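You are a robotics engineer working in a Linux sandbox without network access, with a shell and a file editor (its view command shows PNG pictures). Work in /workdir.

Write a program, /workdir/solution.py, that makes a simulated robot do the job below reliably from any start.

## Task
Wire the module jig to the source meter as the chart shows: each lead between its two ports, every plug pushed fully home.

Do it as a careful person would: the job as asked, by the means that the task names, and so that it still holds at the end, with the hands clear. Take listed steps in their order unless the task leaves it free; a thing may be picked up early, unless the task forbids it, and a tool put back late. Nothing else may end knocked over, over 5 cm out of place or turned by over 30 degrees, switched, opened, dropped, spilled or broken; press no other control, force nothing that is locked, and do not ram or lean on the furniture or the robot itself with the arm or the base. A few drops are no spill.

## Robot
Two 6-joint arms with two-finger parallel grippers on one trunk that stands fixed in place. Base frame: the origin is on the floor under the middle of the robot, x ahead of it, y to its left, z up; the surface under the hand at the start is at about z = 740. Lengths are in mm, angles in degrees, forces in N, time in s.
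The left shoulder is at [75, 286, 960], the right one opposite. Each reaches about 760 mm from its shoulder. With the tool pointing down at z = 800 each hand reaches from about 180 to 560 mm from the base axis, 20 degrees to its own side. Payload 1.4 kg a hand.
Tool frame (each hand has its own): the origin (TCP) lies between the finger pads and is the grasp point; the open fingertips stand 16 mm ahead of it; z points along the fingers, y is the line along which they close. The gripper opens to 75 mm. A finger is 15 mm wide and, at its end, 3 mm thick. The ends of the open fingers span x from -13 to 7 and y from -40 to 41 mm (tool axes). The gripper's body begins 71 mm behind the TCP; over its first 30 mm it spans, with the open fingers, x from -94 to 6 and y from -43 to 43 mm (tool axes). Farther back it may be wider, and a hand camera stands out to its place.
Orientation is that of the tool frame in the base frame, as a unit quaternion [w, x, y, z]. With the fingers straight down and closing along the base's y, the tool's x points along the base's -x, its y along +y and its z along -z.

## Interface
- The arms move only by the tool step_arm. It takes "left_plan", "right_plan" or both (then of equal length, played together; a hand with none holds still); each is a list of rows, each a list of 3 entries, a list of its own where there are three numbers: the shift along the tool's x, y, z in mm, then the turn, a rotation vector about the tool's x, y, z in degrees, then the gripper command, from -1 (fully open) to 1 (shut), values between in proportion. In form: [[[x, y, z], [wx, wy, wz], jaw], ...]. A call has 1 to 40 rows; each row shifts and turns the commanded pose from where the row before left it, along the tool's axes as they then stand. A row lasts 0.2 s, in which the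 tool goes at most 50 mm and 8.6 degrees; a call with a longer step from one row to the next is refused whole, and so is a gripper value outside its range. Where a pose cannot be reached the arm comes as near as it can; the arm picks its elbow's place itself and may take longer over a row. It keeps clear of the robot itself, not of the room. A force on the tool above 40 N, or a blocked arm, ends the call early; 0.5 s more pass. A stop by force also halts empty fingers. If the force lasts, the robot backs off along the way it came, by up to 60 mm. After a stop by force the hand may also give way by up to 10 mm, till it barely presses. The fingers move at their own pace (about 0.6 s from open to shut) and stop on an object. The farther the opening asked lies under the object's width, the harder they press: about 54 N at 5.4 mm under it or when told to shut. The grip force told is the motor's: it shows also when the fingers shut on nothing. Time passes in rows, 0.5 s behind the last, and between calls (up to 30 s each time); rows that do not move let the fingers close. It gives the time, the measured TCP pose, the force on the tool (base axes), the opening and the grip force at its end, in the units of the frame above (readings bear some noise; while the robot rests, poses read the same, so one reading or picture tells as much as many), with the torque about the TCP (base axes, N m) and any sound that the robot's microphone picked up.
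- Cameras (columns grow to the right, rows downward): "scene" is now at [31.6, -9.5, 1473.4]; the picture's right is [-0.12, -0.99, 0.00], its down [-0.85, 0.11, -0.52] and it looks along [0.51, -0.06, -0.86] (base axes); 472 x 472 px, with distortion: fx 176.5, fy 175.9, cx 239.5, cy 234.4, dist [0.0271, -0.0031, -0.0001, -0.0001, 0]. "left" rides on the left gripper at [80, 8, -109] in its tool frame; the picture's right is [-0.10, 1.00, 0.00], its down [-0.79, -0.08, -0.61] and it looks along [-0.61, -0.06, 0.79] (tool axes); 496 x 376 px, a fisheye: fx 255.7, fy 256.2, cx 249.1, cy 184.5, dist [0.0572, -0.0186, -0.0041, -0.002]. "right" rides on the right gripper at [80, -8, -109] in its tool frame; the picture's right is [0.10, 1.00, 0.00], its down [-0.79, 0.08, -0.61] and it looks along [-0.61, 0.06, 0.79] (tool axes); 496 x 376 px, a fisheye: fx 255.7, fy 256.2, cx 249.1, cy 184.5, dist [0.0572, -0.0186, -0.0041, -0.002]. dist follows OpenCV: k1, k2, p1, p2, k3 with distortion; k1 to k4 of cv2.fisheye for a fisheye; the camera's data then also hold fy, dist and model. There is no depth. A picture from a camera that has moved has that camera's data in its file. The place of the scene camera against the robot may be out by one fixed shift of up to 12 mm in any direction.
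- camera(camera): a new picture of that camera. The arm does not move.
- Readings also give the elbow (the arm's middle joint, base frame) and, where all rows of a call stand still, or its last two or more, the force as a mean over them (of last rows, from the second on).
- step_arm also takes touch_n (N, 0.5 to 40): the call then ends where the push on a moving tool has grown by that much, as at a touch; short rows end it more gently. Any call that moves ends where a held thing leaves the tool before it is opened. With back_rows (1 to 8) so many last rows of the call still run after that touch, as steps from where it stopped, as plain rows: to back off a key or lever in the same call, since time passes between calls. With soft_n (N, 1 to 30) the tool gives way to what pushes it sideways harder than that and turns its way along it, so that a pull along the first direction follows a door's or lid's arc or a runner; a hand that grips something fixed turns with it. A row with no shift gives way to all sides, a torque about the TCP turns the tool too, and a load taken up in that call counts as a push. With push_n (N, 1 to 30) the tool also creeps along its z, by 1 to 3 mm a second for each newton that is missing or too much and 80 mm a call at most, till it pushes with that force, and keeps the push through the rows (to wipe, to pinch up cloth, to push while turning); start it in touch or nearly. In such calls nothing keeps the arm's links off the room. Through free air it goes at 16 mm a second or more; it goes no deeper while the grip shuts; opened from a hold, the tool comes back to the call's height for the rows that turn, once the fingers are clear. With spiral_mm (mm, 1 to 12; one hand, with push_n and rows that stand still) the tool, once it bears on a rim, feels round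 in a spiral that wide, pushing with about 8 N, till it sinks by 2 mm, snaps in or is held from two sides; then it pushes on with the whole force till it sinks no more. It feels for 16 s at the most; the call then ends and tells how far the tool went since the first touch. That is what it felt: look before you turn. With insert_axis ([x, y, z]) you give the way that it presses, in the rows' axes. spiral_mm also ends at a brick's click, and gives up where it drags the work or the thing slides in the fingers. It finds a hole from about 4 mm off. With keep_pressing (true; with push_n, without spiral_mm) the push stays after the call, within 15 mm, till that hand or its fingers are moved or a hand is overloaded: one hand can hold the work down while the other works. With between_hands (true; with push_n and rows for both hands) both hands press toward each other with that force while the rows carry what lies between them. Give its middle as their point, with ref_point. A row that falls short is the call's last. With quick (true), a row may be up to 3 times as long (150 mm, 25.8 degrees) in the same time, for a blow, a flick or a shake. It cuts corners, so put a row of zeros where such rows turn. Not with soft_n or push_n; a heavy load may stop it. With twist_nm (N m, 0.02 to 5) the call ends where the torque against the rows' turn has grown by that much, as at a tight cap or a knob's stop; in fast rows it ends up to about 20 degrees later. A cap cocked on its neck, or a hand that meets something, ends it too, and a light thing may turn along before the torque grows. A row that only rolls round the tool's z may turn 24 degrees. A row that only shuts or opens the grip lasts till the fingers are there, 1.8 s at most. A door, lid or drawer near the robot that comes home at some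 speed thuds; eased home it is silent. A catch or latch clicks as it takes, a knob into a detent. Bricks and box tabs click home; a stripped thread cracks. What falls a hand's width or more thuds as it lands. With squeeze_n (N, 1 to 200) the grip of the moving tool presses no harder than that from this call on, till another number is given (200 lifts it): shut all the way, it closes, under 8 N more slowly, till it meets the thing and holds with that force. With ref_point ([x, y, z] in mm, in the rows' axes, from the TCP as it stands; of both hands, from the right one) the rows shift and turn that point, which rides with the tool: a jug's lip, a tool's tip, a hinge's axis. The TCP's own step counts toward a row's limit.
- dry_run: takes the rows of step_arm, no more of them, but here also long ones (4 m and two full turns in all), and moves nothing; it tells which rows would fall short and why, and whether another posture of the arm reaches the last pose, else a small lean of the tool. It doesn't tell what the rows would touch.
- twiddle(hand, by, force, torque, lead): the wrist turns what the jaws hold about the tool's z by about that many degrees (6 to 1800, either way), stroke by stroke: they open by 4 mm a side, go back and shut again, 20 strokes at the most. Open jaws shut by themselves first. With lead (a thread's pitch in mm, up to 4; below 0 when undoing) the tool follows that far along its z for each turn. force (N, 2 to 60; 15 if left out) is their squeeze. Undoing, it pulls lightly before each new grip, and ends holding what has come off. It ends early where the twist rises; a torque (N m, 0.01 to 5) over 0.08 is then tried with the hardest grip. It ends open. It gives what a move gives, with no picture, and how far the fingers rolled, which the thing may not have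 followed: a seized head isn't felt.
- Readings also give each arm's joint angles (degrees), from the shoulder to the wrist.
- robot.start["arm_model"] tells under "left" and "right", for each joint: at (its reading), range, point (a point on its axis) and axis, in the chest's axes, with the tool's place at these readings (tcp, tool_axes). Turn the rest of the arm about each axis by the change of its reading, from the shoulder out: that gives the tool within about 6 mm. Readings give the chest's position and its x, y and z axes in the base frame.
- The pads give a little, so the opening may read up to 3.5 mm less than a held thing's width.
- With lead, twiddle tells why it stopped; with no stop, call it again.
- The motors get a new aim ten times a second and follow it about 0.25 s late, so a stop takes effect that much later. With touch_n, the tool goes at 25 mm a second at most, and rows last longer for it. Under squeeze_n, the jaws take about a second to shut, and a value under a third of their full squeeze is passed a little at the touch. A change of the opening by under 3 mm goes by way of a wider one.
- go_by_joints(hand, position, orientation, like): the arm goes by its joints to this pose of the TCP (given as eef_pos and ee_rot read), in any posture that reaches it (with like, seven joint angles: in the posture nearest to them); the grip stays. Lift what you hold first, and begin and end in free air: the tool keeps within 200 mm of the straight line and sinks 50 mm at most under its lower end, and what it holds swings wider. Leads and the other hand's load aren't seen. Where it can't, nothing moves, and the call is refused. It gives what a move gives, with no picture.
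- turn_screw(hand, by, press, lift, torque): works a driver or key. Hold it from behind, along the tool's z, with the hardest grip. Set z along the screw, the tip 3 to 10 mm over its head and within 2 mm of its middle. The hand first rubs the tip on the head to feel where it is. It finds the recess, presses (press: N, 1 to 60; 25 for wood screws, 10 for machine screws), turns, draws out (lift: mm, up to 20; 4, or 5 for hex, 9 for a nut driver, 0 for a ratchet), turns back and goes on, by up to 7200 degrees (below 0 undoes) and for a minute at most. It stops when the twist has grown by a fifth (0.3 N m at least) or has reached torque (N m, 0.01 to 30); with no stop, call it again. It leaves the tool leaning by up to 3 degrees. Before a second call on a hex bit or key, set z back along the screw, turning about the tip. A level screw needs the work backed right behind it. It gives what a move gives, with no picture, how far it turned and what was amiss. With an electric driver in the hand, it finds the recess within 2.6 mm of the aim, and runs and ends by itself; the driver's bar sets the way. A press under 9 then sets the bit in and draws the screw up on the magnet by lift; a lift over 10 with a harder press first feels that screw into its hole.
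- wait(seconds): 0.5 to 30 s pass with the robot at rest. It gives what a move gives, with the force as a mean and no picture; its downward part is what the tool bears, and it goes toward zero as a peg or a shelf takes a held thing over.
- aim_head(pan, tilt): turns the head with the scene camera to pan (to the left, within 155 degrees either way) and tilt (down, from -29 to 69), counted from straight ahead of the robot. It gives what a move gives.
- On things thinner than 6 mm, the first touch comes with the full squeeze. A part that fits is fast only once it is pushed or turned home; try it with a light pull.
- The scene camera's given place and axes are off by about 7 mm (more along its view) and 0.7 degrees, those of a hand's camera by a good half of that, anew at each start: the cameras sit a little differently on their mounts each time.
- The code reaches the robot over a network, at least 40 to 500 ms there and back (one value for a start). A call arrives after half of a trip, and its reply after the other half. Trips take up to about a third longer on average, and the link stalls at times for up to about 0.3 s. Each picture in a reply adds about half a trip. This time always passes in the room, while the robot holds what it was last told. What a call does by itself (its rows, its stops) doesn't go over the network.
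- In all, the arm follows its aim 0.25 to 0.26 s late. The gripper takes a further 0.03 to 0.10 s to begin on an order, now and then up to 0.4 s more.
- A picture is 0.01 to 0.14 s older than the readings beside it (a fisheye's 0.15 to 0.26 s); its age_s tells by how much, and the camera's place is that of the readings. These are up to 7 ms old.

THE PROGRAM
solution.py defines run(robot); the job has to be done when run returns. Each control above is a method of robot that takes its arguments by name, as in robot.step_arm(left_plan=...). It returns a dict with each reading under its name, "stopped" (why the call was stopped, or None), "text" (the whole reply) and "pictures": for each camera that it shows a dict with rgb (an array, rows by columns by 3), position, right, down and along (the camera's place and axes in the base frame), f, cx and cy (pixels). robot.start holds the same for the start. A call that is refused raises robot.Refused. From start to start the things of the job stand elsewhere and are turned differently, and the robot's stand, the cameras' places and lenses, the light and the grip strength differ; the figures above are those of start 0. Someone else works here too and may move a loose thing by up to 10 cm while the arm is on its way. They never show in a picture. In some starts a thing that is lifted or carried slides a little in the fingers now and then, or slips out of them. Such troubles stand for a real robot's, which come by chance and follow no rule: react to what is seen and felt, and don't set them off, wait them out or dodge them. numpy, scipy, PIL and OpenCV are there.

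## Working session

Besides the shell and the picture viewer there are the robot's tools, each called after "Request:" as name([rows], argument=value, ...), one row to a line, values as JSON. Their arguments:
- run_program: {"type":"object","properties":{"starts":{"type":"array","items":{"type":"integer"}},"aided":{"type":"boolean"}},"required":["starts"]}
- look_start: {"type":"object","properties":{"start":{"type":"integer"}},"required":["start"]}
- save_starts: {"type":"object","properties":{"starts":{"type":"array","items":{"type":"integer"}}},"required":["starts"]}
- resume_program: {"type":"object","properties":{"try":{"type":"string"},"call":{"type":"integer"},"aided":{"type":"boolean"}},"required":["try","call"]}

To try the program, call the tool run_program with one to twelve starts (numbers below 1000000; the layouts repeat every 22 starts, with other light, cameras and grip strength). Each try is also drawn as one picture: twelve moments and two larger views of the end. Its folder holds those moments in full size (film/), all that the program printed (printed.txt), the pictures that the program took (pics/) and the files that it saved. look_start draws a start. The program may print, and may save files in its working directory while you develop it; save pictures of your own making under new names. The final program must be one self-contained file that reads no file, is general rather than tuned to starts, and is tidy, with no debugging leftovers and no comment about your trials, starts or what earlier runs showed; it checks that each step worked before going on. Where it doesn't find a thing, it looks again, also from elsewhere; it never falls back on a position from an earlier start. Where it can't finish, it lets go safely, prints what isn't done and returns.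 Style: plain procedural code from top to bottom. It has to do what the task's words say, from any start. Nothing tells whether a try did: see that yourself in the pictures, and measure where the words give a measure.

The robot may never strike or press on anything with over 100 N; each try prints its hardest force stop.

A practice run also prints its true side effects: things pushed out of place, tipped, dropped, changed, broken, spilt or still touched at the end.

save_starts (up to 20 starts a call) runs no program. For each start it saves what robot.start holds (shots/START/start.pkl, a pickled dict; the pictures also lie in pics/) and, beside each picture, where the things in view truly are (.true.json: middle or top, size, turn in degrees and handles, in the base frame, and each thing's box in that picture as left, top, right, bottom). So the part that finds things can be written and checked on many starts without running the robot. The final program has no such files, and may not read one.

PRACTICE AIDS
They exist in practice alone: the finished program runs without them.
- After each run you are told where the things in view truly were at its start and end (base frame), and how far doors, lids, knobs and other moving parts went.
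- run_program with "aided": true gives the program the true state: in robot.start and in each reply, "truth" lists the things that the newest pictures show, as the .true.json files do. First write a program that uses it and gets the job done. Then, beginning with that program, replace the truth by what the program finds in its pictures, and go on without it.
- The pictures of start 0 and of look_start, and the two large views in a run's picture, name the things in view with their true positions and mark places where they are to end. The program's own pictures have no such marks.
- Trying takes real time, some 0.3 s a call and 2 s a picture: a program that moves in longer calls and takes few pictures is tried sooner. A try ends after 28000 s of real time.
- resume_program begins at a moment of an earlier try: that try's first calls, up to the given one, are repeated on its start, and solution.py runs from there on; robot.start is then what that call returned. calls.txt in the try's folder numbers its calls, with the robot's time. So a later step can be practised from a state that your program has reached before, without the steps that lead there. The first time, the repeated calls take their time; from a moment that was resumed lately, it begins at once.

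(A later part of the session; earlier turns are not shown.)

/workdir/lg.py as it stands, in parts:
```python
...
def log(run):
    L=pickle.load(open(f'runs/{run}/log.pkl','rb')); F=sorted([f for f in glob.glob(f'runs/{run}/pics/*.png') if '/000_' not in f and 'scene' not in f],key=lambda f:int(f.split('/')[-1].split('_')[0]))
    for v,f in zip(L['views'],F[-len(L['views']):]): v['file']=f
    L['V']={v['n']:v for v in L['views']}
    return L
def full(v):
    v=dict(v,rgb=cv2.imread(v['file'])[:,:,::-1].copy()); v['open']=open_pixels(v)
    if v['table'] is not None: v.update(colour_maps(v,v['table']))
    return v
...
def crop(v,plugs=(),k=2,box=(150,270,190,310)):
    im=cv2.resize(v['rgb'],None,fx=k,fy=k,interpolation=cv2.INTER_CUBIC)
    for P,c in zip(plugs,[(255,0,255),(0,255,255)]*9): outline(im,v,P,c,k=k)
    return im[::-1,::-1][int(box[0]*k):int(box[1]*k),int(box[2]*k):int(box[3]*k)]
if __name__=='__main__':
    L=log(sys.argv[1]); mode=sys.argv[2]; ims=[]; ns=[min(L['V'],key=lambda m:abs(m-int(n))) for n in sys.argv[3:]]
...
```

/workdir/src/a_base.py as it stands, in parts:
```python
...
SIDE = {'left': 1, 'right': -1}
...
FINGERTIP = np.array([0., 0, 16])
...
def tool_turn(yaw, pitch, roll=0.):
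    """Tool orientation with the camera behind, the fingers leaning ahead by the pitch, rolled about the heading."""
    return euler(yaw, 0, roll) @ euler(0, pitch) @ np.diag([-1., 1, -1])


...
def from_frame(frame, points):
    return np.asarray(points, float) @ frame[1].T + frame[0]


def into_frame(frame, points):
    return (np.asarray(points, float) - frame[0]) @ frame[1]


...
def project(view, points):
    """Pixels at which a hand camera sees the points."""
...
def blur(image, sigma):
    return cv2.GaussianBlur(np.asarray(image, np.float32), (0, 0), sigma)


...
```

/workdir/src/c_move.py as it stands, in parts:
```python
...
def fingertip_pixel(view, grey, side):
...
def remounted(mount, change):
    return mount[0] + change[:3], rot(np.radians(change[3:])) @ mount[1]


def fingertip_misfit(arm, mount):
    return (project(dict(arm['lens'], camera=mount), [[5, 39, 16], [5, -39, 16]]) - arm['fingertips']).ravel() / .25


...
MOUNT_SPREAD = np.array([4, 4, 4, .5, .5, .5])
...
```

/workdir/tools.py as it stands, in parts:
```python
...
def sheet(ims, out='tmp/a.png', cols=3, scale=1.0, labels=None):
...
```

Request:
run_program(starts=[0,1,3,10,14,19], aided=true)

```text
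start 0: the program ran to its end; ended at 22 s after 14 calls; force stops 0; side effects: none; picture: runs/014_start0/film.png
truly, at the start (base frame, mm): red lead middle [473.0, -157.0, 743.0]; red plug middle [498.0, 102.0, 747.0], turned -99.0 degrees; red plug middle [447.0, -416.0, 747.0], turned 83.0 degrees; yellow lead middle [356.0, 18.0, 743.0]; yellow plug middle [359.0, 273.0, 747.0], turned -89.0 degrees; yellow plug middle [332.0, -235.0, 747.0], turned 120.0 degrees; blue lead middle [471.0, -37.0, 743.0]; blue plug middle [504.0, 221.0, 747.0], turned -118.0 degrees; blue plug middle [441.0, -295.0, 747.0], turned 83.0 degrees; black lead middle [342.0, -78.0, 743.0]; black plug middle [324.0, 175.0, 747.0], turned -108.0 degrees; black plug middle [353.0, -328.0, 747.0], turned 44.0 degrees; green lead middle [507.0, 55.0, 743.0]; green plug middle [518.0, 315.0, 747.0], turned -84.0 degrees; green plug middle [496.0, -205.0, 747.0], turned 88.0 degrees
truly, at the end (base frame, mm): red lead middle [473.0, -157.0, 743.0]; red plug middle [498.0, 102.0, 747.0], turned -99.0 degrees; red plug middle [447.0, -416.0, 747.0], turned 83.0 degrees; yellow lead middle [356.0, 18.0, 743.0]; yellow plug middle [359.0, 273.0, 747.0], turned -89.0 degrees; yellow plug middle [332.0, -235.0, 747.0], turned 120.0 degrees; blue lead middle [471.0, -37.0, 743.0]; blue plug middle [504.0, 221.0, 747.0], turned -118.0 degrees; blue plug middle [441.0, -295.0, 747.0], turned 83.0 degrees; black lead middle [342.0, -78.0, 743.0]; black plug middle [324.0, 175.0, 747.0], turned -108.0 degrees; black plug middle [353.0, -328.0, 747.0], turned 44.0 degrees; green lead middle [507.0, 55.0, 743.0]; green plug middle [518.0, 315.0, 747.0], turned -84.0 degrees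; green plug middle [496.0, -205.0, 747.0], turned 88.0 degrees
Not done: calibration
 t=21 OUT: red(498,102,747) red(447,-416,747) yel(359,273,747) yel(332,-235,747) blu(504,221,747) blu(441,-295,747) bla(324,175,747) bla(353,-328,747) gre(518,315,747) gre(496,-205,747)

start 1: the program ran to its end; ended at 109 s after 56 calls; force stops 0; side effects: none; picture: runs/014_start1/film.png
truly, at the start (base frame, mm): red lead middle [362.0, -30.0, 743.0]; red plug middle [362.0, 230.0, 747.0], turned -91.0 degrees; red plug middle [359.0, -290.0, 747.0], turned 88.0 degrees; yellow lead middle [280.0, 49.0, 743.0]; yellow plug middle [287.0, 309.0, 747.0], turned -93.0 degrees; yellow plug middle [271.0, -211.0, 747.0], turned 86.0 degrees; blue lead middle [419.0, 93.0, 743.0]; blue plug middle [430.0, 352.0, 747.0], turned -92.0 degrees; blue plug middle [406.0, -167.0, 747.0], turned 88.0 degrees; black lead middle [400.0, -5.0, 743.0]; black plug middle [379.0, 252.0, 747.0], turned -72.0 degrees; black plug middle [392.0, -265.0, 747.0], turned 88.0 degrees; green lead middle [343.0, 98.0, 743.0]; green plug middle [347.0, 358.0, 747.0], turned -92.0 degrees; green plug middle [339.0, -162.0, 747.0], turned 89.0 degrees
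truly, at the end (base frame, mm): red lead middle [362.0, -30.0, 743.0]; red plug middle [362.0, 230.0, 747.0], turned -91.0 degrees; red plug middle [359.0, -290.0, 747.0], turned 88.0 degrees; yellow lead middle [280.0, 49.0, 743.0]; yellow plug middle [287.0, 309.0, 747.0], turned -93.0 degrees; yellow plug middle [271.0, -211.0, 747.0], turned 86.0 degrees; blue lead middle [419.0, 93.0, 743.0]; blue plug middle [430.0, 352.0, 747.0], turned -92.0 degrees; blue plug middle [406.0, -167.0, 747.0], turned 88.0 degrees; black lead middle [400.0, -5.0, 743.0]; black plug middle [379.0, 252.0, 747.0], turned -72.0 degrees; black plug middle [392.0, -265.0, 747.0], turned 88.0 degrees; green lead middle [343.0, 98.0, 743.0]; green plug middle [347.0, 358.0, 747.0], turned -92.0 degrees; green plug middle [339.0, -162.0, 747.0], turned 89.0 degrees; wiring chart middle [774.0, -7.0, 873.0], turned -99.0 degrees
Not done: chart
 t=109 OUT: red(362,230,747) red(359,-290,747) yel(287,309,747) yel(271,-211,747) blu(430,352,747) blu(406,-167,747) bla(379,252,747) bla(392,-265,747) gre(347,358,747) gre(339,-162,747)

start 3: the program ran to its end; ended at 1118 s after 550 calls; force stops 0; side effects: none; picture: runs/014_start3/film.png
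truly, at the start (base frame, mm): red lead middle [370.0, -94.0, 743.0]; red plug middle [359.0, 166.0, 747.0], turned -77.0 degrees; red plug middle [380.0, -353.0, 747.0], turned 91.0 degrees; yellow lead middle [282.0, -17.0, 743.0]; yellow plug middle [282.0, 243.0, 747.0], turned -91.0 degrees; yellow plug middle [281.0, -277.0, 747.0], turned 88.0 degrees; blue lead middle [402.0, 111.0, 743.0]; blue plug middle [401.0, 367.0, 747.0], turned -156.0 degrees; blue plug middle [390.0, -146.0, 747.0], turned 85.0 degrees; black lead middle [419.0, -10.0, 743.0]; black plug middle [438.0, 250.0, 747.0], turned -92.0 degrees; black plug middle [398.0, -269.0, 747.0], turned 85.0 degrees; green lead middle [404.0, 131.0, 744.0]; green plug middle [449.0, 386.0, 747.0], turned -120.0 degrees; green plug middle [338.0, -119.0, 747.0], turned -119.0 degrees
truly, at the end (base frame, mm): red lead middle [388.0, -262.0, 764.0]; red plug middle [334.0, -85.0, 747.0], turned 169.0 degrees; red plug middle [427.0, -182.0, 763.0], turned 118.0 degrees; yellow lead middle [347.0, 52.0, 756.0]; yellow plug middle [475.0, 193.0, 796.0], turned -177.0 degrees; yellow plug middle [456.0, -107.0, 748.0], turned -12.0 degrees; blue lead middle [400.0, -30.0, 761.0]; blue plug middle [475.0, 153.0, 796.0], turned -96.0 degrees; blue plug middle [475.0, -227.0, 796.0], turned -90.0 degrees; black lead middle [394.0, -74.0, 762.0]; black plug middle [475.0, 113.0, 796.0], turned -109.0 degrees; black plug middle [475.0, -267.0, 796.0], turned -121.0 degrees; green lead middle [331.0, -81.0, 750.0]; green plug middle [457.0, 56.0, 748.0], turned 107.0 degrees; green plug middle [455.0, -142.0, 751.0], turned 27.0 degrees
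filled [['green', 'black', 'blue', 'yellow'], ['black', 'blue', 'red', 'yellow', 'green']]
Lgre?@81 Lbla+@111 Rbla+@140 Lblu+@165 Rblu+@201 Rred?@273 Rgre~@290 Rgre~@308 Rgre~@328 Rgre~@346 Rgre~@364 Ryel~@382 Lyel+@407 Ryel~@425 Ryel~@443 Ryel~@461 Lred-@469 Ryel?@497 Rgre?@529 Lred-@538 t=1118 OUT: red(334,-85,747) red(427,-182,763) yel(456,-107,748) gre(457,56,748) gre(455,-142,751)

start 10: the program ran to its end; ended at 102 s after 54 calls; force stops 0; side effects: none; picture: runs/014_start10/film.png
truly, at the start (base frame, mm): red lead middle [393.0, -169.0, 743.0]; red plug middle [365.0, 89.0, 747.0], turned -78.0 degrees; red plug middle [436.0, -425.0, 747.0], turned 118.0 degrees; yellow lead middle [289.0, 4.0, 743.0]; yellow plug middle [291.0, 264.0, 747.0], turned -91.0 degrees; yellow plug middle [286.0, -256.0, 747.0], turned 87.0 degrees; blue lead middle [441.0, 20.0, 743.0]; blue plug middle [460.0, 279.0, 747.0], turned -164.0 degrees; blue plug middle [378.0, -227.0, 749.0], turned 154.0 degrees; black lead middle [353.0, -141.0, 743.0]; black plug middle [326.0, 117.0, 747.0], turned -85.0 degrees; black plug middle [380.0, -400.0, 747.0], turned 95.0 degrees; green lead middle [407.0, -67.0, 743.0]; green plug middle [373.0, 190.0, 747.0], turned -80.0 degrees; green plug middle [437.0, -325.0, 747.0], turned 99.0 degrees
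truly, at the end (base frame, mm): red lead middle [393.0, -169.0, 743.0]; red plug middle [365.0, 89.0, 747.0], turned -78.0 degrees; red plug middle [436.0, -425.0, 747.0], turned 118.0 degrees; yellow lead middle [289.0, 4.0, 743.0]; yellow plug middle [291.0, 264.0, 747.0], turned -91.0 degrees; yellow plug middle [286.0, -256.0, 747.0], turned 87.0 degrees; blue lead middle [441.0, 20.0, 743.0]; blue plug middle [460.0, 279.0, 747.0], turned -164.0 degrees; blue plug middle [378.0, -227.0, 749.0], turned 154.0 degrees; black lead middle [353.0, -141.0, 743.0]; black plug middle [326.0, 117.0, 747.0], turned -85.0 degrees; black plug middle [380.0, -400.0, 747.0], turned 95.0 degrees; green lead middle [407.0, -67.0, 743.0]; green plug middle [373.0, 190.0, 747.0], turned -80.0 degrees; green plug middle [437.0, -325.0, 747.0], turned 99.0 degrees; wiring chart middle [720.0, -69.0, 873.0], turned -87.0 degrees
Not done: chart
 t=102 OUT: red(365,89,747) red(436,-425,747) yel(291,264,747) yel(286,-256,747) blu(460,279,747) blu(378,-227,749) bla(326,117,747) bla(380,-400,747) gre(373,190,747) gre(437,-325,747)

start 14: the program ran to its end; ended at 1434 s after 707 calls; force stops 2, the hardest at 40 N; side effects: wi black lead is still touched; picture: runs/014_start14/film.png
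truly, at the start (base frame, mm): red lead middle [438.0, -150.0, 743.0]; red plug middle [428.0, 109.0, 747.0], turned -92.0 degrees; red plug middle [447.0, -410.0, 747.0], turned 92.0 degrees; yellow lead middle [337.0, -97.0, 743.0]; yellow plug middle [334.0, 163.0, 747.0], turned -90.0 degrees; yellow plug middle [339.0, -357.0, 747.0], turned 88.0 degrees; blue lead middle [493.0, 29.0, 743.0]; blue plug middle [525.0, 287.0, 747.0], turned -95.0 degrees; blue plug middle [463.0, -230.0, 747.0], turned 84.0 degrees; black lead middle [368.0, -92.0, 743.0]; black plug middle [368.0, 168.0, 747.0], turned -93.0 degrees; black plug middle [368.0, -352.0, 747.0], turned 89.0 degrees; green lead middle [506.0, -87.0, 743.0]; green plug middle [498.0, 173.0, 747.0], turned 97.0 degrees; green plug middle [511.0, -347.0, 747.0], turned 95.0 degrees
truly, at the end (base frame, mm): red lead middle [409.0, 77.0, 752.0]; red plug middle [525.0, 183.0, 796.0], turned 90.0 degrees; red plug middle [515.0, -47.0, 747.0], turned -82.0 degrees; yellow lead middle [426.0, 12.0, 760.0]; yellow plug middle [525.0, 143.0, 796.0], turned -126.0 degrees; yellow plug middle [525.0, -157.0, 796.0], turned 116.0 degrees; blue lead middle [464.0, -67.0, 761.0]; blue plug middle [525.0, 103.0, 796.0], turned -128.0 degrees; blue plug middle [524.0, -277.0, 796.0], turned -99.0 degrees; black lead middle [370.0, 94.0, 845.0]; black plug middle [317.0, 138.0, 857.0], turned 138.0 degrees; black plug middle [426.0, -75.0, 748.0], turned -62.0 degrees; green lead middle [437.0, -73.0, 750.0]; green plug middle [473.0, 141.0, 747.0], turned 133.0 degrees; green plug middle [525.0, -237.0, 796.0], turned -95.0 degrees
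filled [['blue', 'red', 'black', 'yellow'], ['blue', 'green', 'red', 'black', 'yellow']]
Lblu+@79 Rblu+@104 Rgre+@129 Lgre-@148 Rred?@175 Lred+@248 Lbla+@306 Rbla?@335 Ryel+@364 Lyel~@383 Lgre-@403 Lyel+@480 Lgre-@569 Lgre~@586 Lgre~@607 Lgre~@626 Lgre-@648 Lgre-@667 Lgre-@686 Lgre-@694 t=1433 OUT: red(515,-47,747) bla(317,138,857) bla(426,-75,748) gre(473,141,747)

start 19: the program ran to its end; ended at 1294 s after 669 calls; force stops 1, the hardest at 40 N; side effects: none; picture: runs/014_start19/film.png
truly, at the start (base frame, mm): red lead middle [470.0, -118.0, 743.0]; red plug middle [425.0, 137.0, 747.0], turned 101.0 degrees; red plug middle [525.0, -372.0, 747.0], turned 116.0 degrees; yellow lead middle [451.0, 105.0, 744.0]; yellow plug middle [406.0, 361.0, 747.0], turned -75.0 degrees; yellow plug middle [520.0, -145.0, 747.0], turned -69.0 degrees; blue lead middle [440.0, -18.0, 743.0]; blue plug middle [437.0, 241.0, 747.0], turned 88.0 degrees; blue plug middle [448.0, -278.0, 747.0], turned 62.0 degrees; black lead middle [464.0, -143.0, 743.0]; black plug middle [475.0, 116.0, 747.0], turned -48.0 degrees; black plug middle [458.0, -403.0, 747.0], turned 45.0 degrees; green lead middle [498.0, -20.0, 743.0]; green plug middle [501.0, 240.0, 747.0], turned -91.0 degrees; green plug middle [494.0, -280.0, 747.0], turned -98.0 degrees
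truly, at the end (base frame, mm): red lead middle [457.0, 32.0, 763.0]; red plug middle [525.0, 233.0, 796.0], turned 90.0 degrees; red plug middle [525.0, -147.0, 796.0], turned 111.0 degrees; yellow lead middle [460.0, 96.0, 745.0]; yellow plug middle [415.0, 329.0, 747.0], turned -155.0 degrees; yellow plug middle [454.0, -133.0, 748.0], turned -133.0 degrees; blue lead middle [414.0, -44.0, 744.0]; blue plug middle [515.0, 185.0, 747.0], turned 47.0 degrees; blue plug middle [420.0, -294.0, 751.0], turned 101.0 degrees; black lead middle [395.0, -155.0, 743.0]; black plug middle [486.0, 58.0, 747.0], turned 46.0 degrees; black plug middle [508.0, -279.0, 747.0], turned -166.0 degrees; green lead middle [416.0, -16.0, 752.0]; green plug middle [356.0, 202.0, 747.0], turned 167.0 degrees; green plug middle [525.0, -187.0, 796.0], turned -119.0 degrees
filled [['red', 'blue'], ['red', 'green', 'black']]
Rred+@71 Lgre-@150 Rgre+@197 Lred+@225 Rbla?@293 Lblu?@318 Lyel~@338 Ryel~@357 Ryel-@439 Lyel~@461 Lyel~@481 Ryel-@501 Lyel~@519 Lyel~@537 Lgre~@556 Lyel~@578 Lbla~@597 Rblu~@615 Lgre~@634 Lyel~@656 t=1293 OUT: yel(415,329,747) yel(454,-133,748) blu(515,185,747) blu(420,-294,751) bla(486,58,747) bla(508,-279,747) gre(356,202,747)
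```

```bash
cd /workdir && for s in 0 1 10; do cut -c1-150 runs/014_start$s/trace.txt; done; grep -h "digits\|read_" runs/014_start{3,14,19}/trace.txt; python - <<'E'
from lg import *
ims=[];lab=[]
for run,sl in (('014_start0',slice(0,6)),('014_start1',slice(-6,-3)),('014_start10',slice(-6,-3))):
    L=log(run)
    for v in L['views'][sl]: ims.append(v['file']); lab.append(run[4:]+' %d'%v['n'])
sheet(ims,cols=4,scale=.75,labels=lab)
E
```

```text
14 cam False [79.9 8.3 -109.1]
6 cam True [86.3 10.2 -111.3]
18 cal 6 [-0.0 0.0 0.2 1.2 0.1 1.7] [483.0 201.5 795.7] -0.16 [0.7 0.8 0.6 1.1 0.7 0.5]
20 cal 7 [-0.0 0.1 0.2 1.3 0.0 1.7] [482.9 201.3 795.7] -0.09 [0.6 0.9 0.6 1.0 0.8 0.5 0.5]
28 cam True [78.7 -8.1 -106.2]
40 cal 6 [-0.0 -0.1 0.7 4.5 0.1 3.0] [467.2 -134.8 796.1] -0.00 [0.3 0.3 0.9 0.8 0.6 0.5]
42 cal 7 [-0.0 -0.2 0.7 4.7 -0.0 2.8] [466.2 -134.7 796.0] 0.13 [0.4 0.3 0.7 1.0 0.6 0.4 0.6]
44 read_meter -> {0 1 2 3 4}
46 digits ([1.0 0.0 3.0 0.0 0.0] [95.0 88.6 94.4 0.0 55.0])
48 digits None
50 digits ([1.0 0.0 3.0 1.0 0.0] [95.0 88.4 94.8 6.5 53.7])
52 digits ([1.0 0.0 3.0 1.0 0.0] [95.4 89.2 95.2 11.4 71.6])
54 digits ([1.0 0.0 3.0 0.0 0.0] [94.5 88.8 94.6 0.0 38.6])
56 digits ([1.0 0.0 3.0 3.0 2.0] [95.1 89.3 94.8 21.9 95.1])
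56 read_chart -> None
6 cam True [85.7 5.8 -121.3]
18 cal 6 [-0.0 0.2 0.1 5.2 -2.9 0.7] [461.6 93.7 796.4] -1.40 [0.6 0.8 0.9 1.2 1.2 1.3]
20 cal 7 [-0.0 0.3 0.1 5.1 -2.9 0.9] [462.3 93.8 796.4] -1.16 [0.6 0.9 0.7 1.2 1.1 1.4 0.6]
26 cam True [80.9 -9.2 -109.4]
38 cal 6 [-0.0 0.3 -0.4 1.3 -1.4 3.1] [485.6 -230.7 796.0] 0.09 [1.0 0.3 1.0 0.5 0.9 0.8]
40 cal 7 [-0.0 0.3 -0.4 1.2 -1.3 3.1] [485.8 -231.0 795.8] 0.09 [1.1 0.3 0.9 0.4 0.9 1.0 0.6]
42 read_meter -> {0 1 2 3 4}
44 digits ([1.0 0.0 3.0 0.0 3.0] [91.4 86.0 92.3 0.0 53.1])
46 digits None
48 digits ([1.0 0.0 3.0 0.0 0.0] [91.6 85.0 92.2 0.0 48.7])
50 digits ([1.0 0.0 3.0 0.0 0.0] [92.4 86.7 92.6 0.0 49.7])
52 digits ([1.0 0.0 3.0 0.0 0.0] [92.1 86.2 92.6 0.0 51.3])
54 digits ([1.0 0.0 3.0 1.0 2.0] [92.4 86.1 92.3 21.9 91.5])
54 read_chart -> None
42 read_meter -> {0 1 2 3 4}
44 digits ([1.0 0.0 3.0 2.0 2.0] [93.8 89.1 93.5 18.8 92.6])
46 digits None
48 digits ([1.0 0.0 3.0 2.0 2.0] [94.6 89.6 94.5 19.1 94.7])
50 digits ([1.0 0.0 3.0 2.0 0.0] [94.6 89.2 94.3 18.9 77.5])
52 digits ([1.0 0.0 3.0 2.0 2.0] [92.8 89.2 93.4 19.2 91.4])
54 digits ([1.0 0.0 3.0 4.0 2.0] [93.8 89.2 93.9 91.4 94.5])
54 read_chart -> {1 0 3 4 2}
42 read_meter -> {0 1 2 3 4}
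44 digits ([1.0 0.0 3.0 2.0 0.0] [95.2 91.2 94.3 18.3 78.3])
46 digits ([0.0 0.0 0.0 0.0 0.0] [83.8 73.1 74.2 0.0 18.8])
48 digits ([1.0 0.0 3.0 4.0 0.0] [94.6 91.0 94.6 90.2 77.7])
50 digits ([1.0 0.0 3.0 0.0 0.0] [94.8 91.9 94.8 20.9 81.5])
52 digits ([1.0 0.0 3.0 0.0 0.0] [94.3 91.7 94.9 0.0 53.2])
54 digits ([1.0 0.0 3.0 4.0 2.0] [94.5 90.6 94.5 90.3 95.7])
54 read_chart -> {1 0 3 4 2}
42 read_meter -> {0 1 2 3 4}
44 digits ([1.0 0.0 3.0 4.0 2.0] [92.3 87.2 90.8 88.4 92.4])
44 read_chart -> {1 0 3 4 2}
```

View /workdir/tmp/a.png

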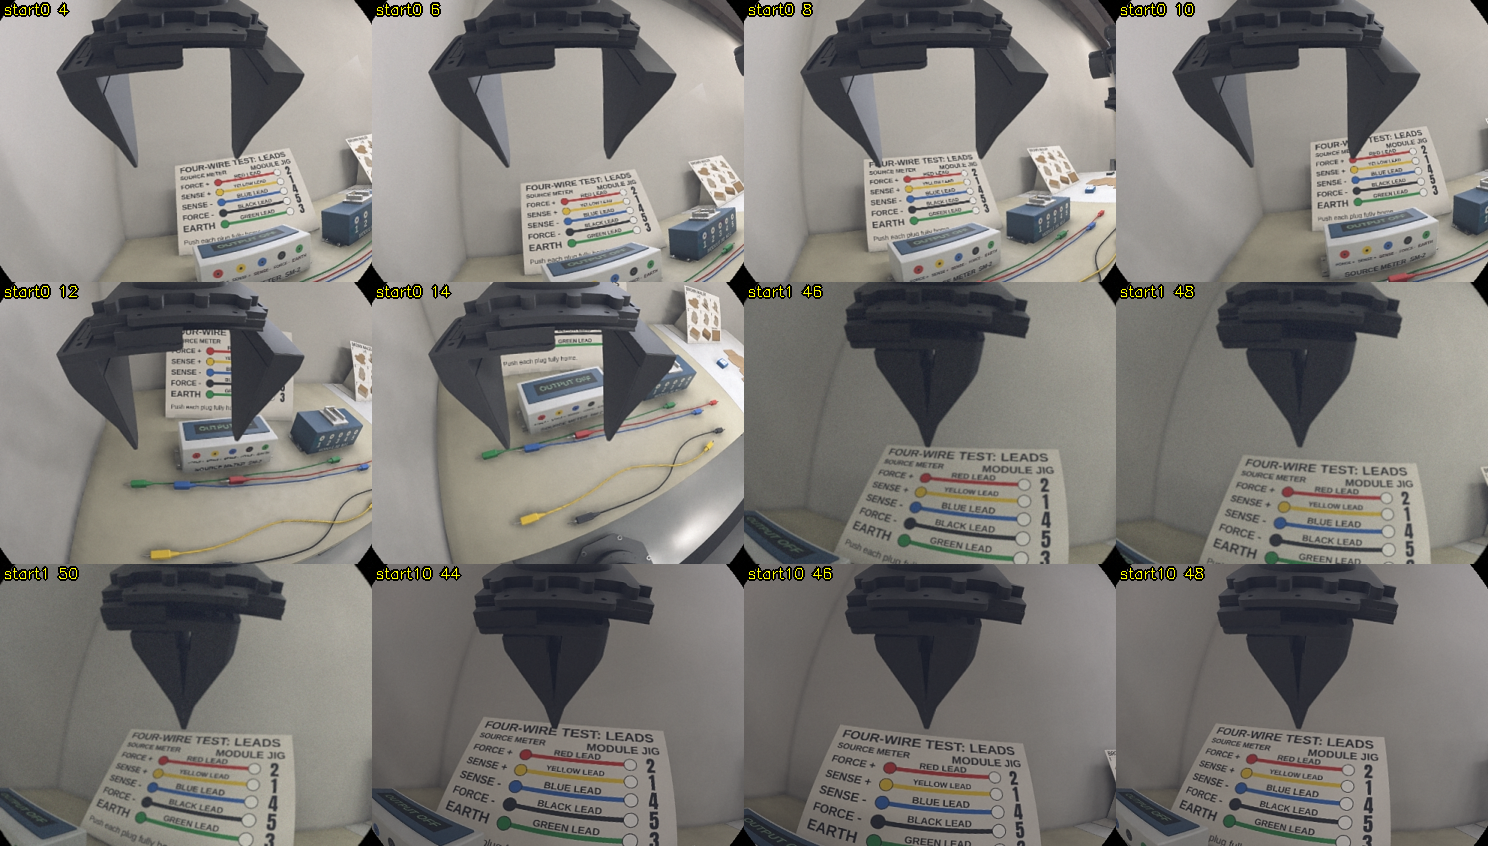

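```bash
cd /workdir && cat > t10.py <<'E'
from lg import *
ims=[]
for run in ('014_start0',):
    L=log(run); arm=L['arms']['left']; greys=[]
    for v in L['views'][:6]:
        v=full(v); g=blur(v['rgb'].max(2),.5); greys.append(g)
        arm['fingertips']=t=np.array([fingertip_pixel(v,g,s) for s in (1,-1)])
        fit = least_squares(lambda c: np.r_[fingertip_misfit(arm, remounted(arm['mount'], c)), c / MOUNT_SPREAD],np.zeros(6))
        print(t.ravel(),fit.x,fit.cost,v['opening'])
        for p in t:
            im=cv2.resize(cv2.getRectSubPix(v['rgb'],(41,41),tuple(map(float,p))),None,fx=4,fy=4); cv2.circle(im,(82,82),2,(255,0,0)); ims.append(im)
    print(project(dict(arm['lens'], camera=arm['mount']), [[5, 39, 16], [5, -39, 16]]))
sheet(ims,cols=6)
E
python t10.py
```

```text
[313.7 152.3 176.8 157.3] [-1.2  1.3  3.   1.2  0.  -2.2] 13.808256920845269 75.0
[313.8 152.5 181.1 164. ] [ 2.3  0.6  0.3 -0.1  0.1  0.2] 0.28089828209557577 75.0
[312.  153.  180.8 164.1] [ 3.2  1.3 -1.  -0.1  0.1  0.1] 0.44389357186458334 75.0
[313.5 152.4 182.8 164.1] [ 3.5  0.3 -1.7 -0.2  0.1  0.3] 0.7635402253359075 75.0
[313.5 152.4 185.4 167. ] [ 5.6 -0.2 -3.7 -0.8  0.1  1.4] 7.433088878660072 75.0
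[314.1 151.1 181.1 164. ] [ 1.7  0.4  0.5 -0.4  0.1  0.6] 1.2475704011221425 75.0
[[314.9 148.6]
 [181.2 159.8]]
```

```bash
cd /workdir && cat > tr.sh <<'E'
#!/bin/bash
# tr.sh RUN from to
awk -v a=$2 -v b=$3 '$1>=a && $1<=b' runs/$1/trace.txt | cut -c1-${4:-140} | sed 's/  */ /g'
E
chmod +x tr.sh; ./tr.sh 014_start3 18 20;  ./tr.sh 014_start3 58 81
```

```text
18 cal 6 [0.0 0.0 -0.1 1.0 1.1 -1.0] [487.1 156.2 795.9] 0.04 [0.3 0.5 0.8 0.9 0.5 0.7]
20 cal 7 [-0.0 0.1 -0.1 1.0 1.1 -1.1] [487.1 156.0 795.8] -0.00 [0.3 0.5 0.9 0.9 0.4 0.9 0.6]
59 survey l-red[355,166,92] r-red[376,-356,273] l-yel[278,243,450] r-yel[278,-279,271] l-blu[397,367,79] r-blu[388,-148,262] l-bla[437,251,7
59 hover_over L {green L [445.1 386.0 747.0 76.6] {0 32 0 -8.00 26.00 0.00 True} True 42.02} t=110
61 fit 1 [445.1 389.7 746.5 77.7] 0.96 err [2.8 4.6 -0.5] tilt 90 tipz 802.25
61 hover_over -> ([445.1 389.7 746.5 77.7] {0 32 0 -8.00 26.00 0.00 True} #61)
61 pick_up L green [445.1 389.7 746.5 77.7] {0 32 0 -8.00 26.00 0.00 True} #61 t=118
63 fit 1 [446.0 390.1 746.4 78.2] 0.95 err [3.4 3.8 -0.6] tilt 90 tipz 760.07
63 fit 2 [446.2 391.8 745.1 78.4] 0.95 err [5.1 3.9 -1.9] tilt 90 tipz 760.07
63 fit 1 [446.5 391.9 745.1 78.4] 0.96 err [5.3 3.7 -1.9] tilt 90 tipz 760.07
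65 fit 1 [445.8 390.4 745.4 78.4] 0.90 err [3.6 4.0 -1.6] tilt 90 tipz 740.10
66 grip 0 13.80 57.80
68 fit 1 [8.2 -0.4 3.0 28.5] 0.67 err [6.9 4.3 -1.4] tilt 92 tipz 772.46
68 pick_up -> [8.2 -0.4 3.0 28.5]
68 plug_in L green [8.2 -0.4 3.0 28.5] t=128
69 tool [-70.8 -76.8 11.2] [-0.1 3.7 0.3] 13.60 [-0.1 -0.5 1.6]
70 fit 1 [7.5 -0.5 3.5 27.8] 0.71 err [1.4 3.7 -1.5] tilt 89 tipz 790.57
70 socket_drift -> [0.0 1.0 1.0]
71 tool [-59.2 -78.7 12.3] [-0.1 3.7 -0.1] 13.60 [-3.0 1.7 0.1]
72 fit 1 [7.7 -0.6 3.1 28.6] 0.61 err [0.2 1.7 -2.0] tilt 89 tipz 791.65
72 socket_drift -> [0.0 -1.5 1.0]
73 tool [-51.0 -80.0 13.1] [0.3 3.6 -0.2] 13.60 [-4.1 2.2 0.5]
74 tool [-51.4 -81.8 13.3] [-0.1 3.4 0.1] 13.60 [1.7 -1.4 0.4]
75 tool [-51.1 -80.7 11.8] [0.1 3.3 -0.2] 13.60 [0.4 -1.3 1.7]
76 tool [-44.3 -83.0 14.0] [-0.1 3.0 0.1] 13.60 [-7.1 1.9 0.1]
77 tool [-42.3 -82.5 14.7] [0.5 3.5 0.0] 13.60 [-14.3 3.1 1.7]
78 tool [-43.8 -82.4 11.5] [0.8 5.6 -0.7] 13.60 [-2.8 0.3 1.4]
79 !! stopped in row 11 (left hand): the arm was blocked; the commanded pose is now the measured one []
79 tool [-42.8 -82.3 12.4] [0.6 5.5 -0.6] 13.60 [-1.1 -0.5 -0.1]
79 plug_in -> True
80 grip 24.60 24.60 0.00
```

```bash
cd /workdir && ./tr.sh 014_start3 205 273 | grep -v "survey\|hover"; python - <<'E'
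from lg import *
L=log('014_start3'); ims=[];ns=[68,70,72]+[n for n in L['V'] if 214<n<273][:7]
for n in ns:
    v=full(L['V'][n]); P=[e[2] for e in L['ev'] if e[0]==n][-1:]
    c=project(v,from_frame(v['tool'],FINGERTIP)); r,q=int(375-c[1]),int(495-c[0])
    ims.append(crop(v,P,4,(r-45,r+30,q-38,q+38)))
sheet(ims,cols=5,labels=ns)
E
```

```text
209 fit 1 [376.3 -354.6 745.8 271.0] 0.96 err [3.6 -3.8 -1.2] tilt 90 tipz 798.92
209 pick_up R red [376.3 -354.6 745.8 271.0] {0 32 0 -8.00 26.00 0.00 True} #209 t=396
211 fit 1 [376.4 -355.8 745.2 270.7] 0.94 err [4.8 -3.6 -1.8] tilt 90 tipz 759.23
211 fit 2 [376.5 -356.0 744.8 270.8] 0.94 err [4.9 -3.6 -2.2] tilt 90 tipz 759.23
211 fit 1 [376.5 -356.3 744.8 270.7] 0.94 err [5.3 -3.6 -2.2] tilt 90 tipz 759.23
213 fit 1 [376.3 -356.0 744.7 270.8] 0.82 err [4.9 -3.8 -2.3] tilt 90 tipz 739.56
214 grip 0 13.80 58.10
216 fit 1 [9.1 -0.0 1.9 30.9] 0.71 err [6.7 -4.3 -1.7] tilt 90 tipz 773.55
216 pick_up -> [9.1 -0.0 1.9 30.9]
216 plug_in R red [9.1 -0.0 1.9 30.9] t=405
217 tool [-74.0 38.7 9.5] [-0.2 1.6 -0.7] 13.60 [0.8 0.9 2.1]
218 fit 1 [4.3 0.1 -4.7 45.9] 0.73 err [-4.3 -4.6 -9.5] tilt 89 tipz 788.65
218 socket_drift -> [0.0 -1.5 0.0]
219 tool [-62.2 37.7 11.4] [-1.0 -13.2 -0.4] 13.60 [2.1 1.7 -1.7]
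220 fit 1 [6.8 0.0 -5.0 47.2] 0.71 err [-0.5 -2.1 -9.6] tilt 104 tipz 792.08
220 socket_drift -> [0.0 1.0 2.0]
221 tool [-54.2 42.1 14.6] [-0.2 -13.5 -0.6] 13.60 [-2.9 -0.7 1.5]
222 tool [-52.2 41.8 16.6] [-0.2 -13.8 -0.4] 13.60 [-0.5 0.2 -2.6]
223 tool [-55.3 39.6 14.0] [-0.3 -13.4 -0.7] 13.60 [2.6 1.8 -1.3]
224 tool [-51.7 40.2 17.0] [-0.6 -13.9 -0.6] 13.60 [-1.9 -0.4 -1.5]
225 tool [-48.6 41.7 14.8] [-0.6 -13.7 -0.7] 13.60 [-7.1 -1.9 1.4]
226 tool [-66.8 40.6 13.1] [-0.5 -13.5 -0.9] 13.60 [3.1 0.6 -2.1]
227 fit 1 [9.6 -0.1 -4.8 48.5] 0.74 err [2.7 -2.3 -9.0] tilt 104 tipz 793.78
227 socket_drift -> [0.0 1.0 2.0]
228 tool [-60.6 41.7 17.5] [-0.3 -13.5 -0.2] 13.60 [0.4 0.3 -2.4]
229 fit 1 [7.9 -0.0 -4.7 48.2] 0.74 err [1.2 -1.8 -9.3] tilt 104 tipz 798.20
229 socket_drift -> [0.0 1.5 1.5]
230 tool [-54.9 42.5 15.1] [-0.3 -13.4 -0.5] 13.60 [-2.8 -0.8 1.6]
231 tool [-53.2 41.2 16.4] [-0.5 -13.6 -0.4] 13.60 [-1.2 -0.1 -2.5]
232 tool [-51.9 42.3 17.6] [-0.1 -13.7 -0.8] 13.60 [0.1 -0.3 -2.7]
233 tool [-53.0 41.6 16.9] [-0.3 -13.6 -0.7] 13.60 [1.4 2.5 -1.4]
234 tool [-48.4 42.6 17.5] [-0.2 -13.9 -0.9] 13.60 [-8.0 -1.6 1.9]
235 tool [-67.3 40.7 12.9] [-0.6 -13.6 -0.8] 13.60 [3.6 0.6 -1.3]
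236 fit 1 [7.6 0.0 -4.7 48.3] 0.72 err [1.3 -2.0 -8.9] tilt 104 tipz 793.60
236 socket_drift -> [0.0 1.0 2.0]
237 tool [-61.4 42.0 11.6] [-0.6 -13.5 -0.1] 13.60 [-2.9 -1.4 0.6]
238 fit 1 [8.3 -0.0 -4.5 49.0] 0.73 err [0.8 -1.6 -10.1] tilt 104 tipz 792.30
238 socket_drift -> [0.0 1.5 1.0]
239 tool [-53.1 44.1 11.6] [0.0 -13.7 -0.4] 13.60 [-3.3 -2.5 -0.3]
240 tool [-52.9 42.0 12.5] [-0.6 -13.9 -0.5] 13.60 [2.2 1.7 -1.2]
241 tool [-52.5 42.7 12.4] [0.1 -13.8 -0.9] 13.60 [-0.7 0.5 -2.3]
242 tool [-52.3 41.3 12.6] [-0.3 -13.9 -0.9] 13.60 [0.7 1.4 -1.2]
243 tool [-48.4 42.7 11.1] [-0.4 -13.9 -1.0] 13.60 [-7.7 -0.8 1.4]
244 tool [-67.6 40.0 11.7] [-0.3 -13.5 -0.9] 13.60 [3.5 0.6 -1.8]
245 fit 1 [8.1 0.0 -4.7 48.6] 0.73 err [0.4 -1.6 -9.1] tilt 104 tipz 792.42
245 socket_drift -> [0.0 1.5 1.5]
246 tool [-59.6 44.9 15.6] [-0.4 -13.4 -0.3] 13.60 [-2.8 -1.2 1.0]
247 fit 1 [8.0 -0.0 -4.7 48.4] 0.74 err [0.4 -1.7 -10.2] tilt 104 tipz 796.31
247 socket_drift -> [0.0 1.5 0.5]
248 tool [-54.2 44.5 12.4] [-0.4 -13.3 -0.3] 13.60 [-2.2 -0.7 1.2]
249 tool [-51.3 44.6 15.1] [-0.1 -13.9 -1.0] 13.60 [-1.0 -1.2 -1.0]
250 tool [-51.3 45.0 15.2] [0.0 -14.0 -0.6] 13.60 [2.3 0.9 -0.6]
251 tool [-54.6 42.7 12.5] [-0.2 -13.6 -1.0] 13.60 [1.4 1.4 -1.5]
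252 tool [-48.8 45.8 15.7] [-0.1 -14.0 -1.0] 13.60 [-7.0 -1.6 2.0]
253 tool [-67.0 41.3 12.8] [-0.3 -13.3 -1.2] 13.60 [3.8 0.9 -1.9]
254 fit 1 [7.0 0.1 -4.6 48.4] 0.73 err [-0.1 -2.3 -9.0] tilt 104 tipz 793.48
254 socket_drift -> [0.0 1.0 1.5]
255 tool [-60.8 38.2 15.3] [-0.2 -13.7 -0.6] 13.60 [-0.8 0.2 -1.7]
256 fit 1 [9.4 -0.0 -4.6 49.2] 0.73 err [2.4 -2.4 -9.6] tilt 104 tipz 796.01
256 socket_drift -> [0.0 2.0 2.5]
257 tool [-53.8 39.9 14.9] [-0.4 -13.6 -0.5] 13.60 [-2.8 -0.6 0.6]
258 tool [-51.9 41.2 17.1] [0.1 -13.8 -0.7] 13.60 [-1.6 -0.1 -2.4]
259 tool [-53.8 37.4 15.1] [-0.7 -13.6 -0.7] 13.60 [2.6 2.1 -1.8]
260 tool [-52.0 40.2 16.8] [-0.0 -13.7 -0.7] 13.60 [-0.7 0.9 -2.1]
261 tool [-48.5 41.1 16.2] [-0.1 -13.8 -0.9] 13.60 [-7.8 -1.6 1.1]
262 tool [-66.6 40.9 14.4] [-0.5 -13.5 -1.0] 13.60 [3.0 2.2 -1.3]
263 fit 1 [8.5 0.0 -4.4 49.5] 0.74 err [1.8 -1.8 -9.3] tilt 104 tipz 795.08
263 socket_drift -> [0.0 1.0 1.5]
264 tool [-60.4 40.8 18.3] [-0.4 -13.4 -0.3] 13.60 [0.7 0.2 -2.4]
265 fit 1 [8.4 -0.0 -4.6 48.8] 0.74 err [1.9 -1.8 -9.5] tilt 104 tipz 799.02
265 socket_drift -> [0.0 1.5 1.5]
266 tool [-54.7 42.0 18.8] [-0.1 -13.6 -0.6] 13.60 [-3.4 -1.2 0.1]
267 tool [-52.0 41.3 21.3] [-0.4 -14.0 -0.7] 13.60 [-1.3 -1.0 -2.6]
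268 tool [-38.3 46.9 28.2] [0.7 -16.0 -1.2] 13.60 [-2.7 -1.8 1.3]
269 tool [-32.2 47.1 29.1] [0.8 -16.6 -1.4] 13.60 [-10.5 -0.9 1.1]
270 tool [-33.2 47.6 25.8] [-0.1 -14.8 -0.4] 13.60 [-5.6 0.2 3.9]
271 tool [-33.1 47.5 25.6] [0.0 -14.7 -0.4] 13.60 [-6.6 0.9 6.9]
271 plug_in -> True
272 grip 24.60 24.60 0.10
```

View /workdir/tmp/a.png

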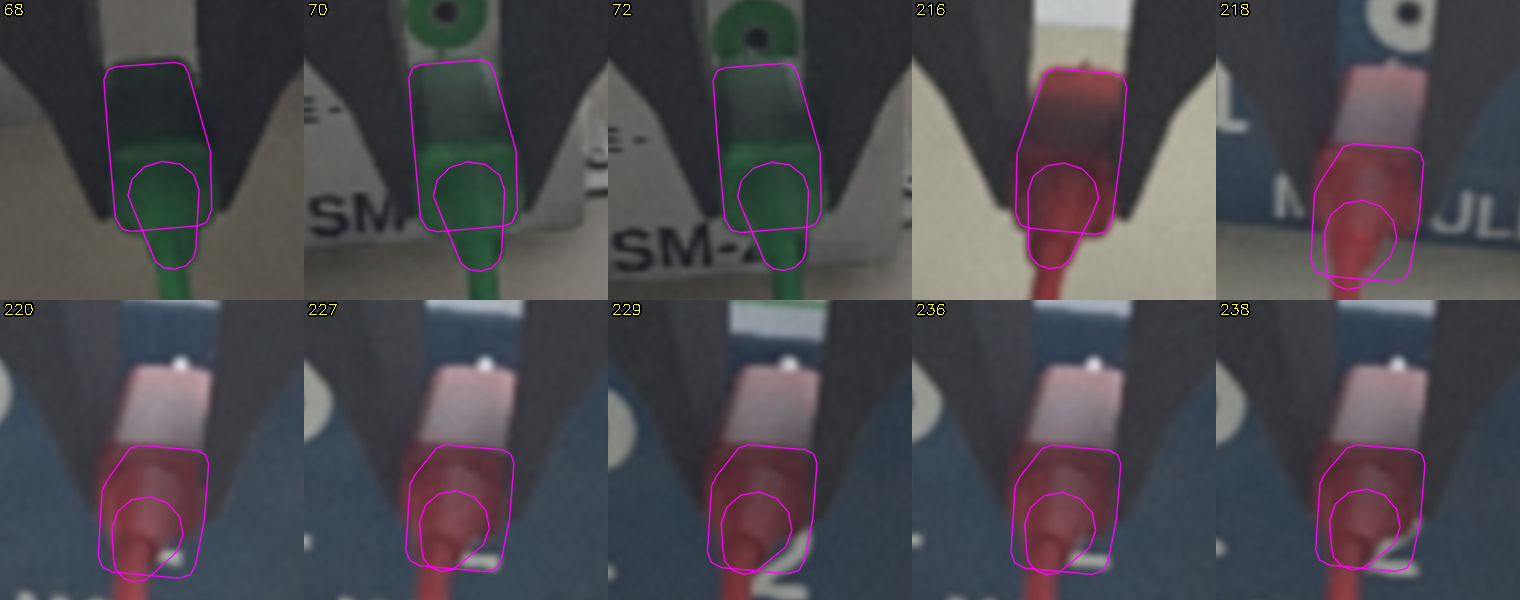

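```bash
cd /workdir && cat >> lg.py <<'E'
def hand_crop(v,P=(),k=3):
    c=project(v,from_frame(v['tool'],FINGERTIP)); r,q=int(375-c[1]),int(495-c[0])
    return crop(v,P,k,(r-50,r+25,q-22,q+22))
def true_plug(L,v,near):
    P=[t for t in v['truth'] or [] if t['name'].endswith('plug')]
    b=L['arms'][v['hand']]['box'][0]; s=SIDE[v['hand']]
    sh=b-[min((491,541),key=lambda x:abs(x-b[0]-8)),min(np.array([-67,-17,33])+170*s,key=lambda y:abs(y-b[1])),b[2]]
    t=min(P,key=lambda t:np.linalg.norm(t['centre']+sh-near)); return t['name'].split()[0],t['centre']+sh,t['tilt']
E
python - <<'E'
s=open('/workdir/lg.py').read()
i=s.index("if __name__"); j=s.index("def hand_crop")
open('/workdir/lg.py','w').write(s[:i]+s[j:]+s[i:j])
E
cat > t11.py <<'E'
from lg import *
ims=[];lab=[]
for run in sys.argv[1:]:
    L=log(run); k=0
    for v in L['views']:
        if 11<v['opening']<15.5:
            k+=1
            if k<=2:
                tip=from_frame(v['tool'],FINGERTIP); c,p,tilt=true_plug(L,v,tip)
                pitch=np.degrees(np.arctan2(-v['tool'][1][2,0],-v['tool'][1][2,2]))+90-tilt
                print('\n' if k==1 else '',run[9:],v['n'],c,tool_turn(0,pitch)@(into_frame(v['tool'],p)-FINGERTIP),round(pitch),end='')
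                ims.append(hand_crop(full(v),k=2.5)); lab.append(v['n'])
        else: k=0
sheet(ims[:56],cols=14,labels=lab)
E
python t11.py 014_start14 014_start19
```

```text
 14 68 blue [6.8 2.6 3.8] 32 14 70 blue [ 8. -4.  4.] 31
 14 94 blue [7.6 0.8 3.4] 26 14 96 blue [ 5.9 -0.4  5.3] 26
 14 119 green [ 7.3 -0.8  1.1] 26 14 121 green [6.7 0.9 1.9] 25
 14 163 red [ 4.2 -0.2  2.8] 32 14 165 red [3.5 1.  4.3] 31
 14 190 red [ 3.4 -2.3  3.7] 30 14 192 red [ 2.8 -2.7  6.3] 30
 14 263 black [-0.8 -0.5  5. ] 27 14 265 black [ 1.8 -3.3  4.3] 26
 14 321 black [0.6 0.5 3.7] 32 14 323 black [-0.9 -2.7  4.6] 31
 14 352 yellow [13.9  0.2  2.6] 31 14 354 yellow [11.4  0.5  4.5] 30
 14 380 yellow [ 3.4 -0.9  4. ] 32
 14 422 yellow [-0.5  1.9  4.7] 33 14 424 yellow [ 2.6 -4.4  5.4] 32
 14 497 green [1.6 1.1 5.6] 27 14 499 green [ 4.5 -2.6  4.8] 27
 14 579 green [35.3 -6.6 -5. ] 33 14 581 green [31.8 -5.5  2.5] 32
 14 596 green [ 27.8   3.1 -21.7] 27 14 598 green [26.5 -8.3 -6.5] 26
 14 617 green [ 31.2 -16.4 -20. ] 32 14 619 green [ 26.1 -11.8  -0.5] 28
 19 58 red [ 2.4 -1.8  4.5] 25 19 60 red [3.2 0.8 4.1] 25
 19 86 green [ 1.5  1.3 -6.2] 23 19 88 green [ 0.1 -1.6 -5.9] 23
 19 165 green [5.8 0.1 6. ] 20 19 167 green [4.8 1.3 5.6] 21
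 19 212 red [8.  0.1 2.5] 32 19 214 red [ 6.7 -0.7  4.8] 32
 19 240 black [ 1.8 -0.9  4.2] 32 19 242 black [3.1 2.8 4.1] 31
 19 307 blue [10.3 -0.6  4.2] 34 19 309 blue [ 9.6 -1.9  5.7] 34
 19 335 yellow [11.8 -0.1  3.2] 31
 19 348 yellow [ 37.   -0.9 -16.7] 33 19 350 yellow [33.9  0.5  3.9] 33
 19 372 yellow [6.5 0.8 5.5] 35 19 374 yellow [ 4.6 -2.5  5.1] 36
 19 458 yellow [10.2 -0.5  4.3] 33
 19 478 yellow [ 9.7 -0.1  2.7] 31
 19 516 yellow [ 6.3 -0.2  3. ] 32
 19 534 yellow [ 9.1 -1.   2.7] 30
 19 575 yellow [10.8 -0.8  2.9] 31
 19 612 blue [3.3 0.9 5.1] 31
 19 653 yellow [11.7 -0.9  4.4] 25
```

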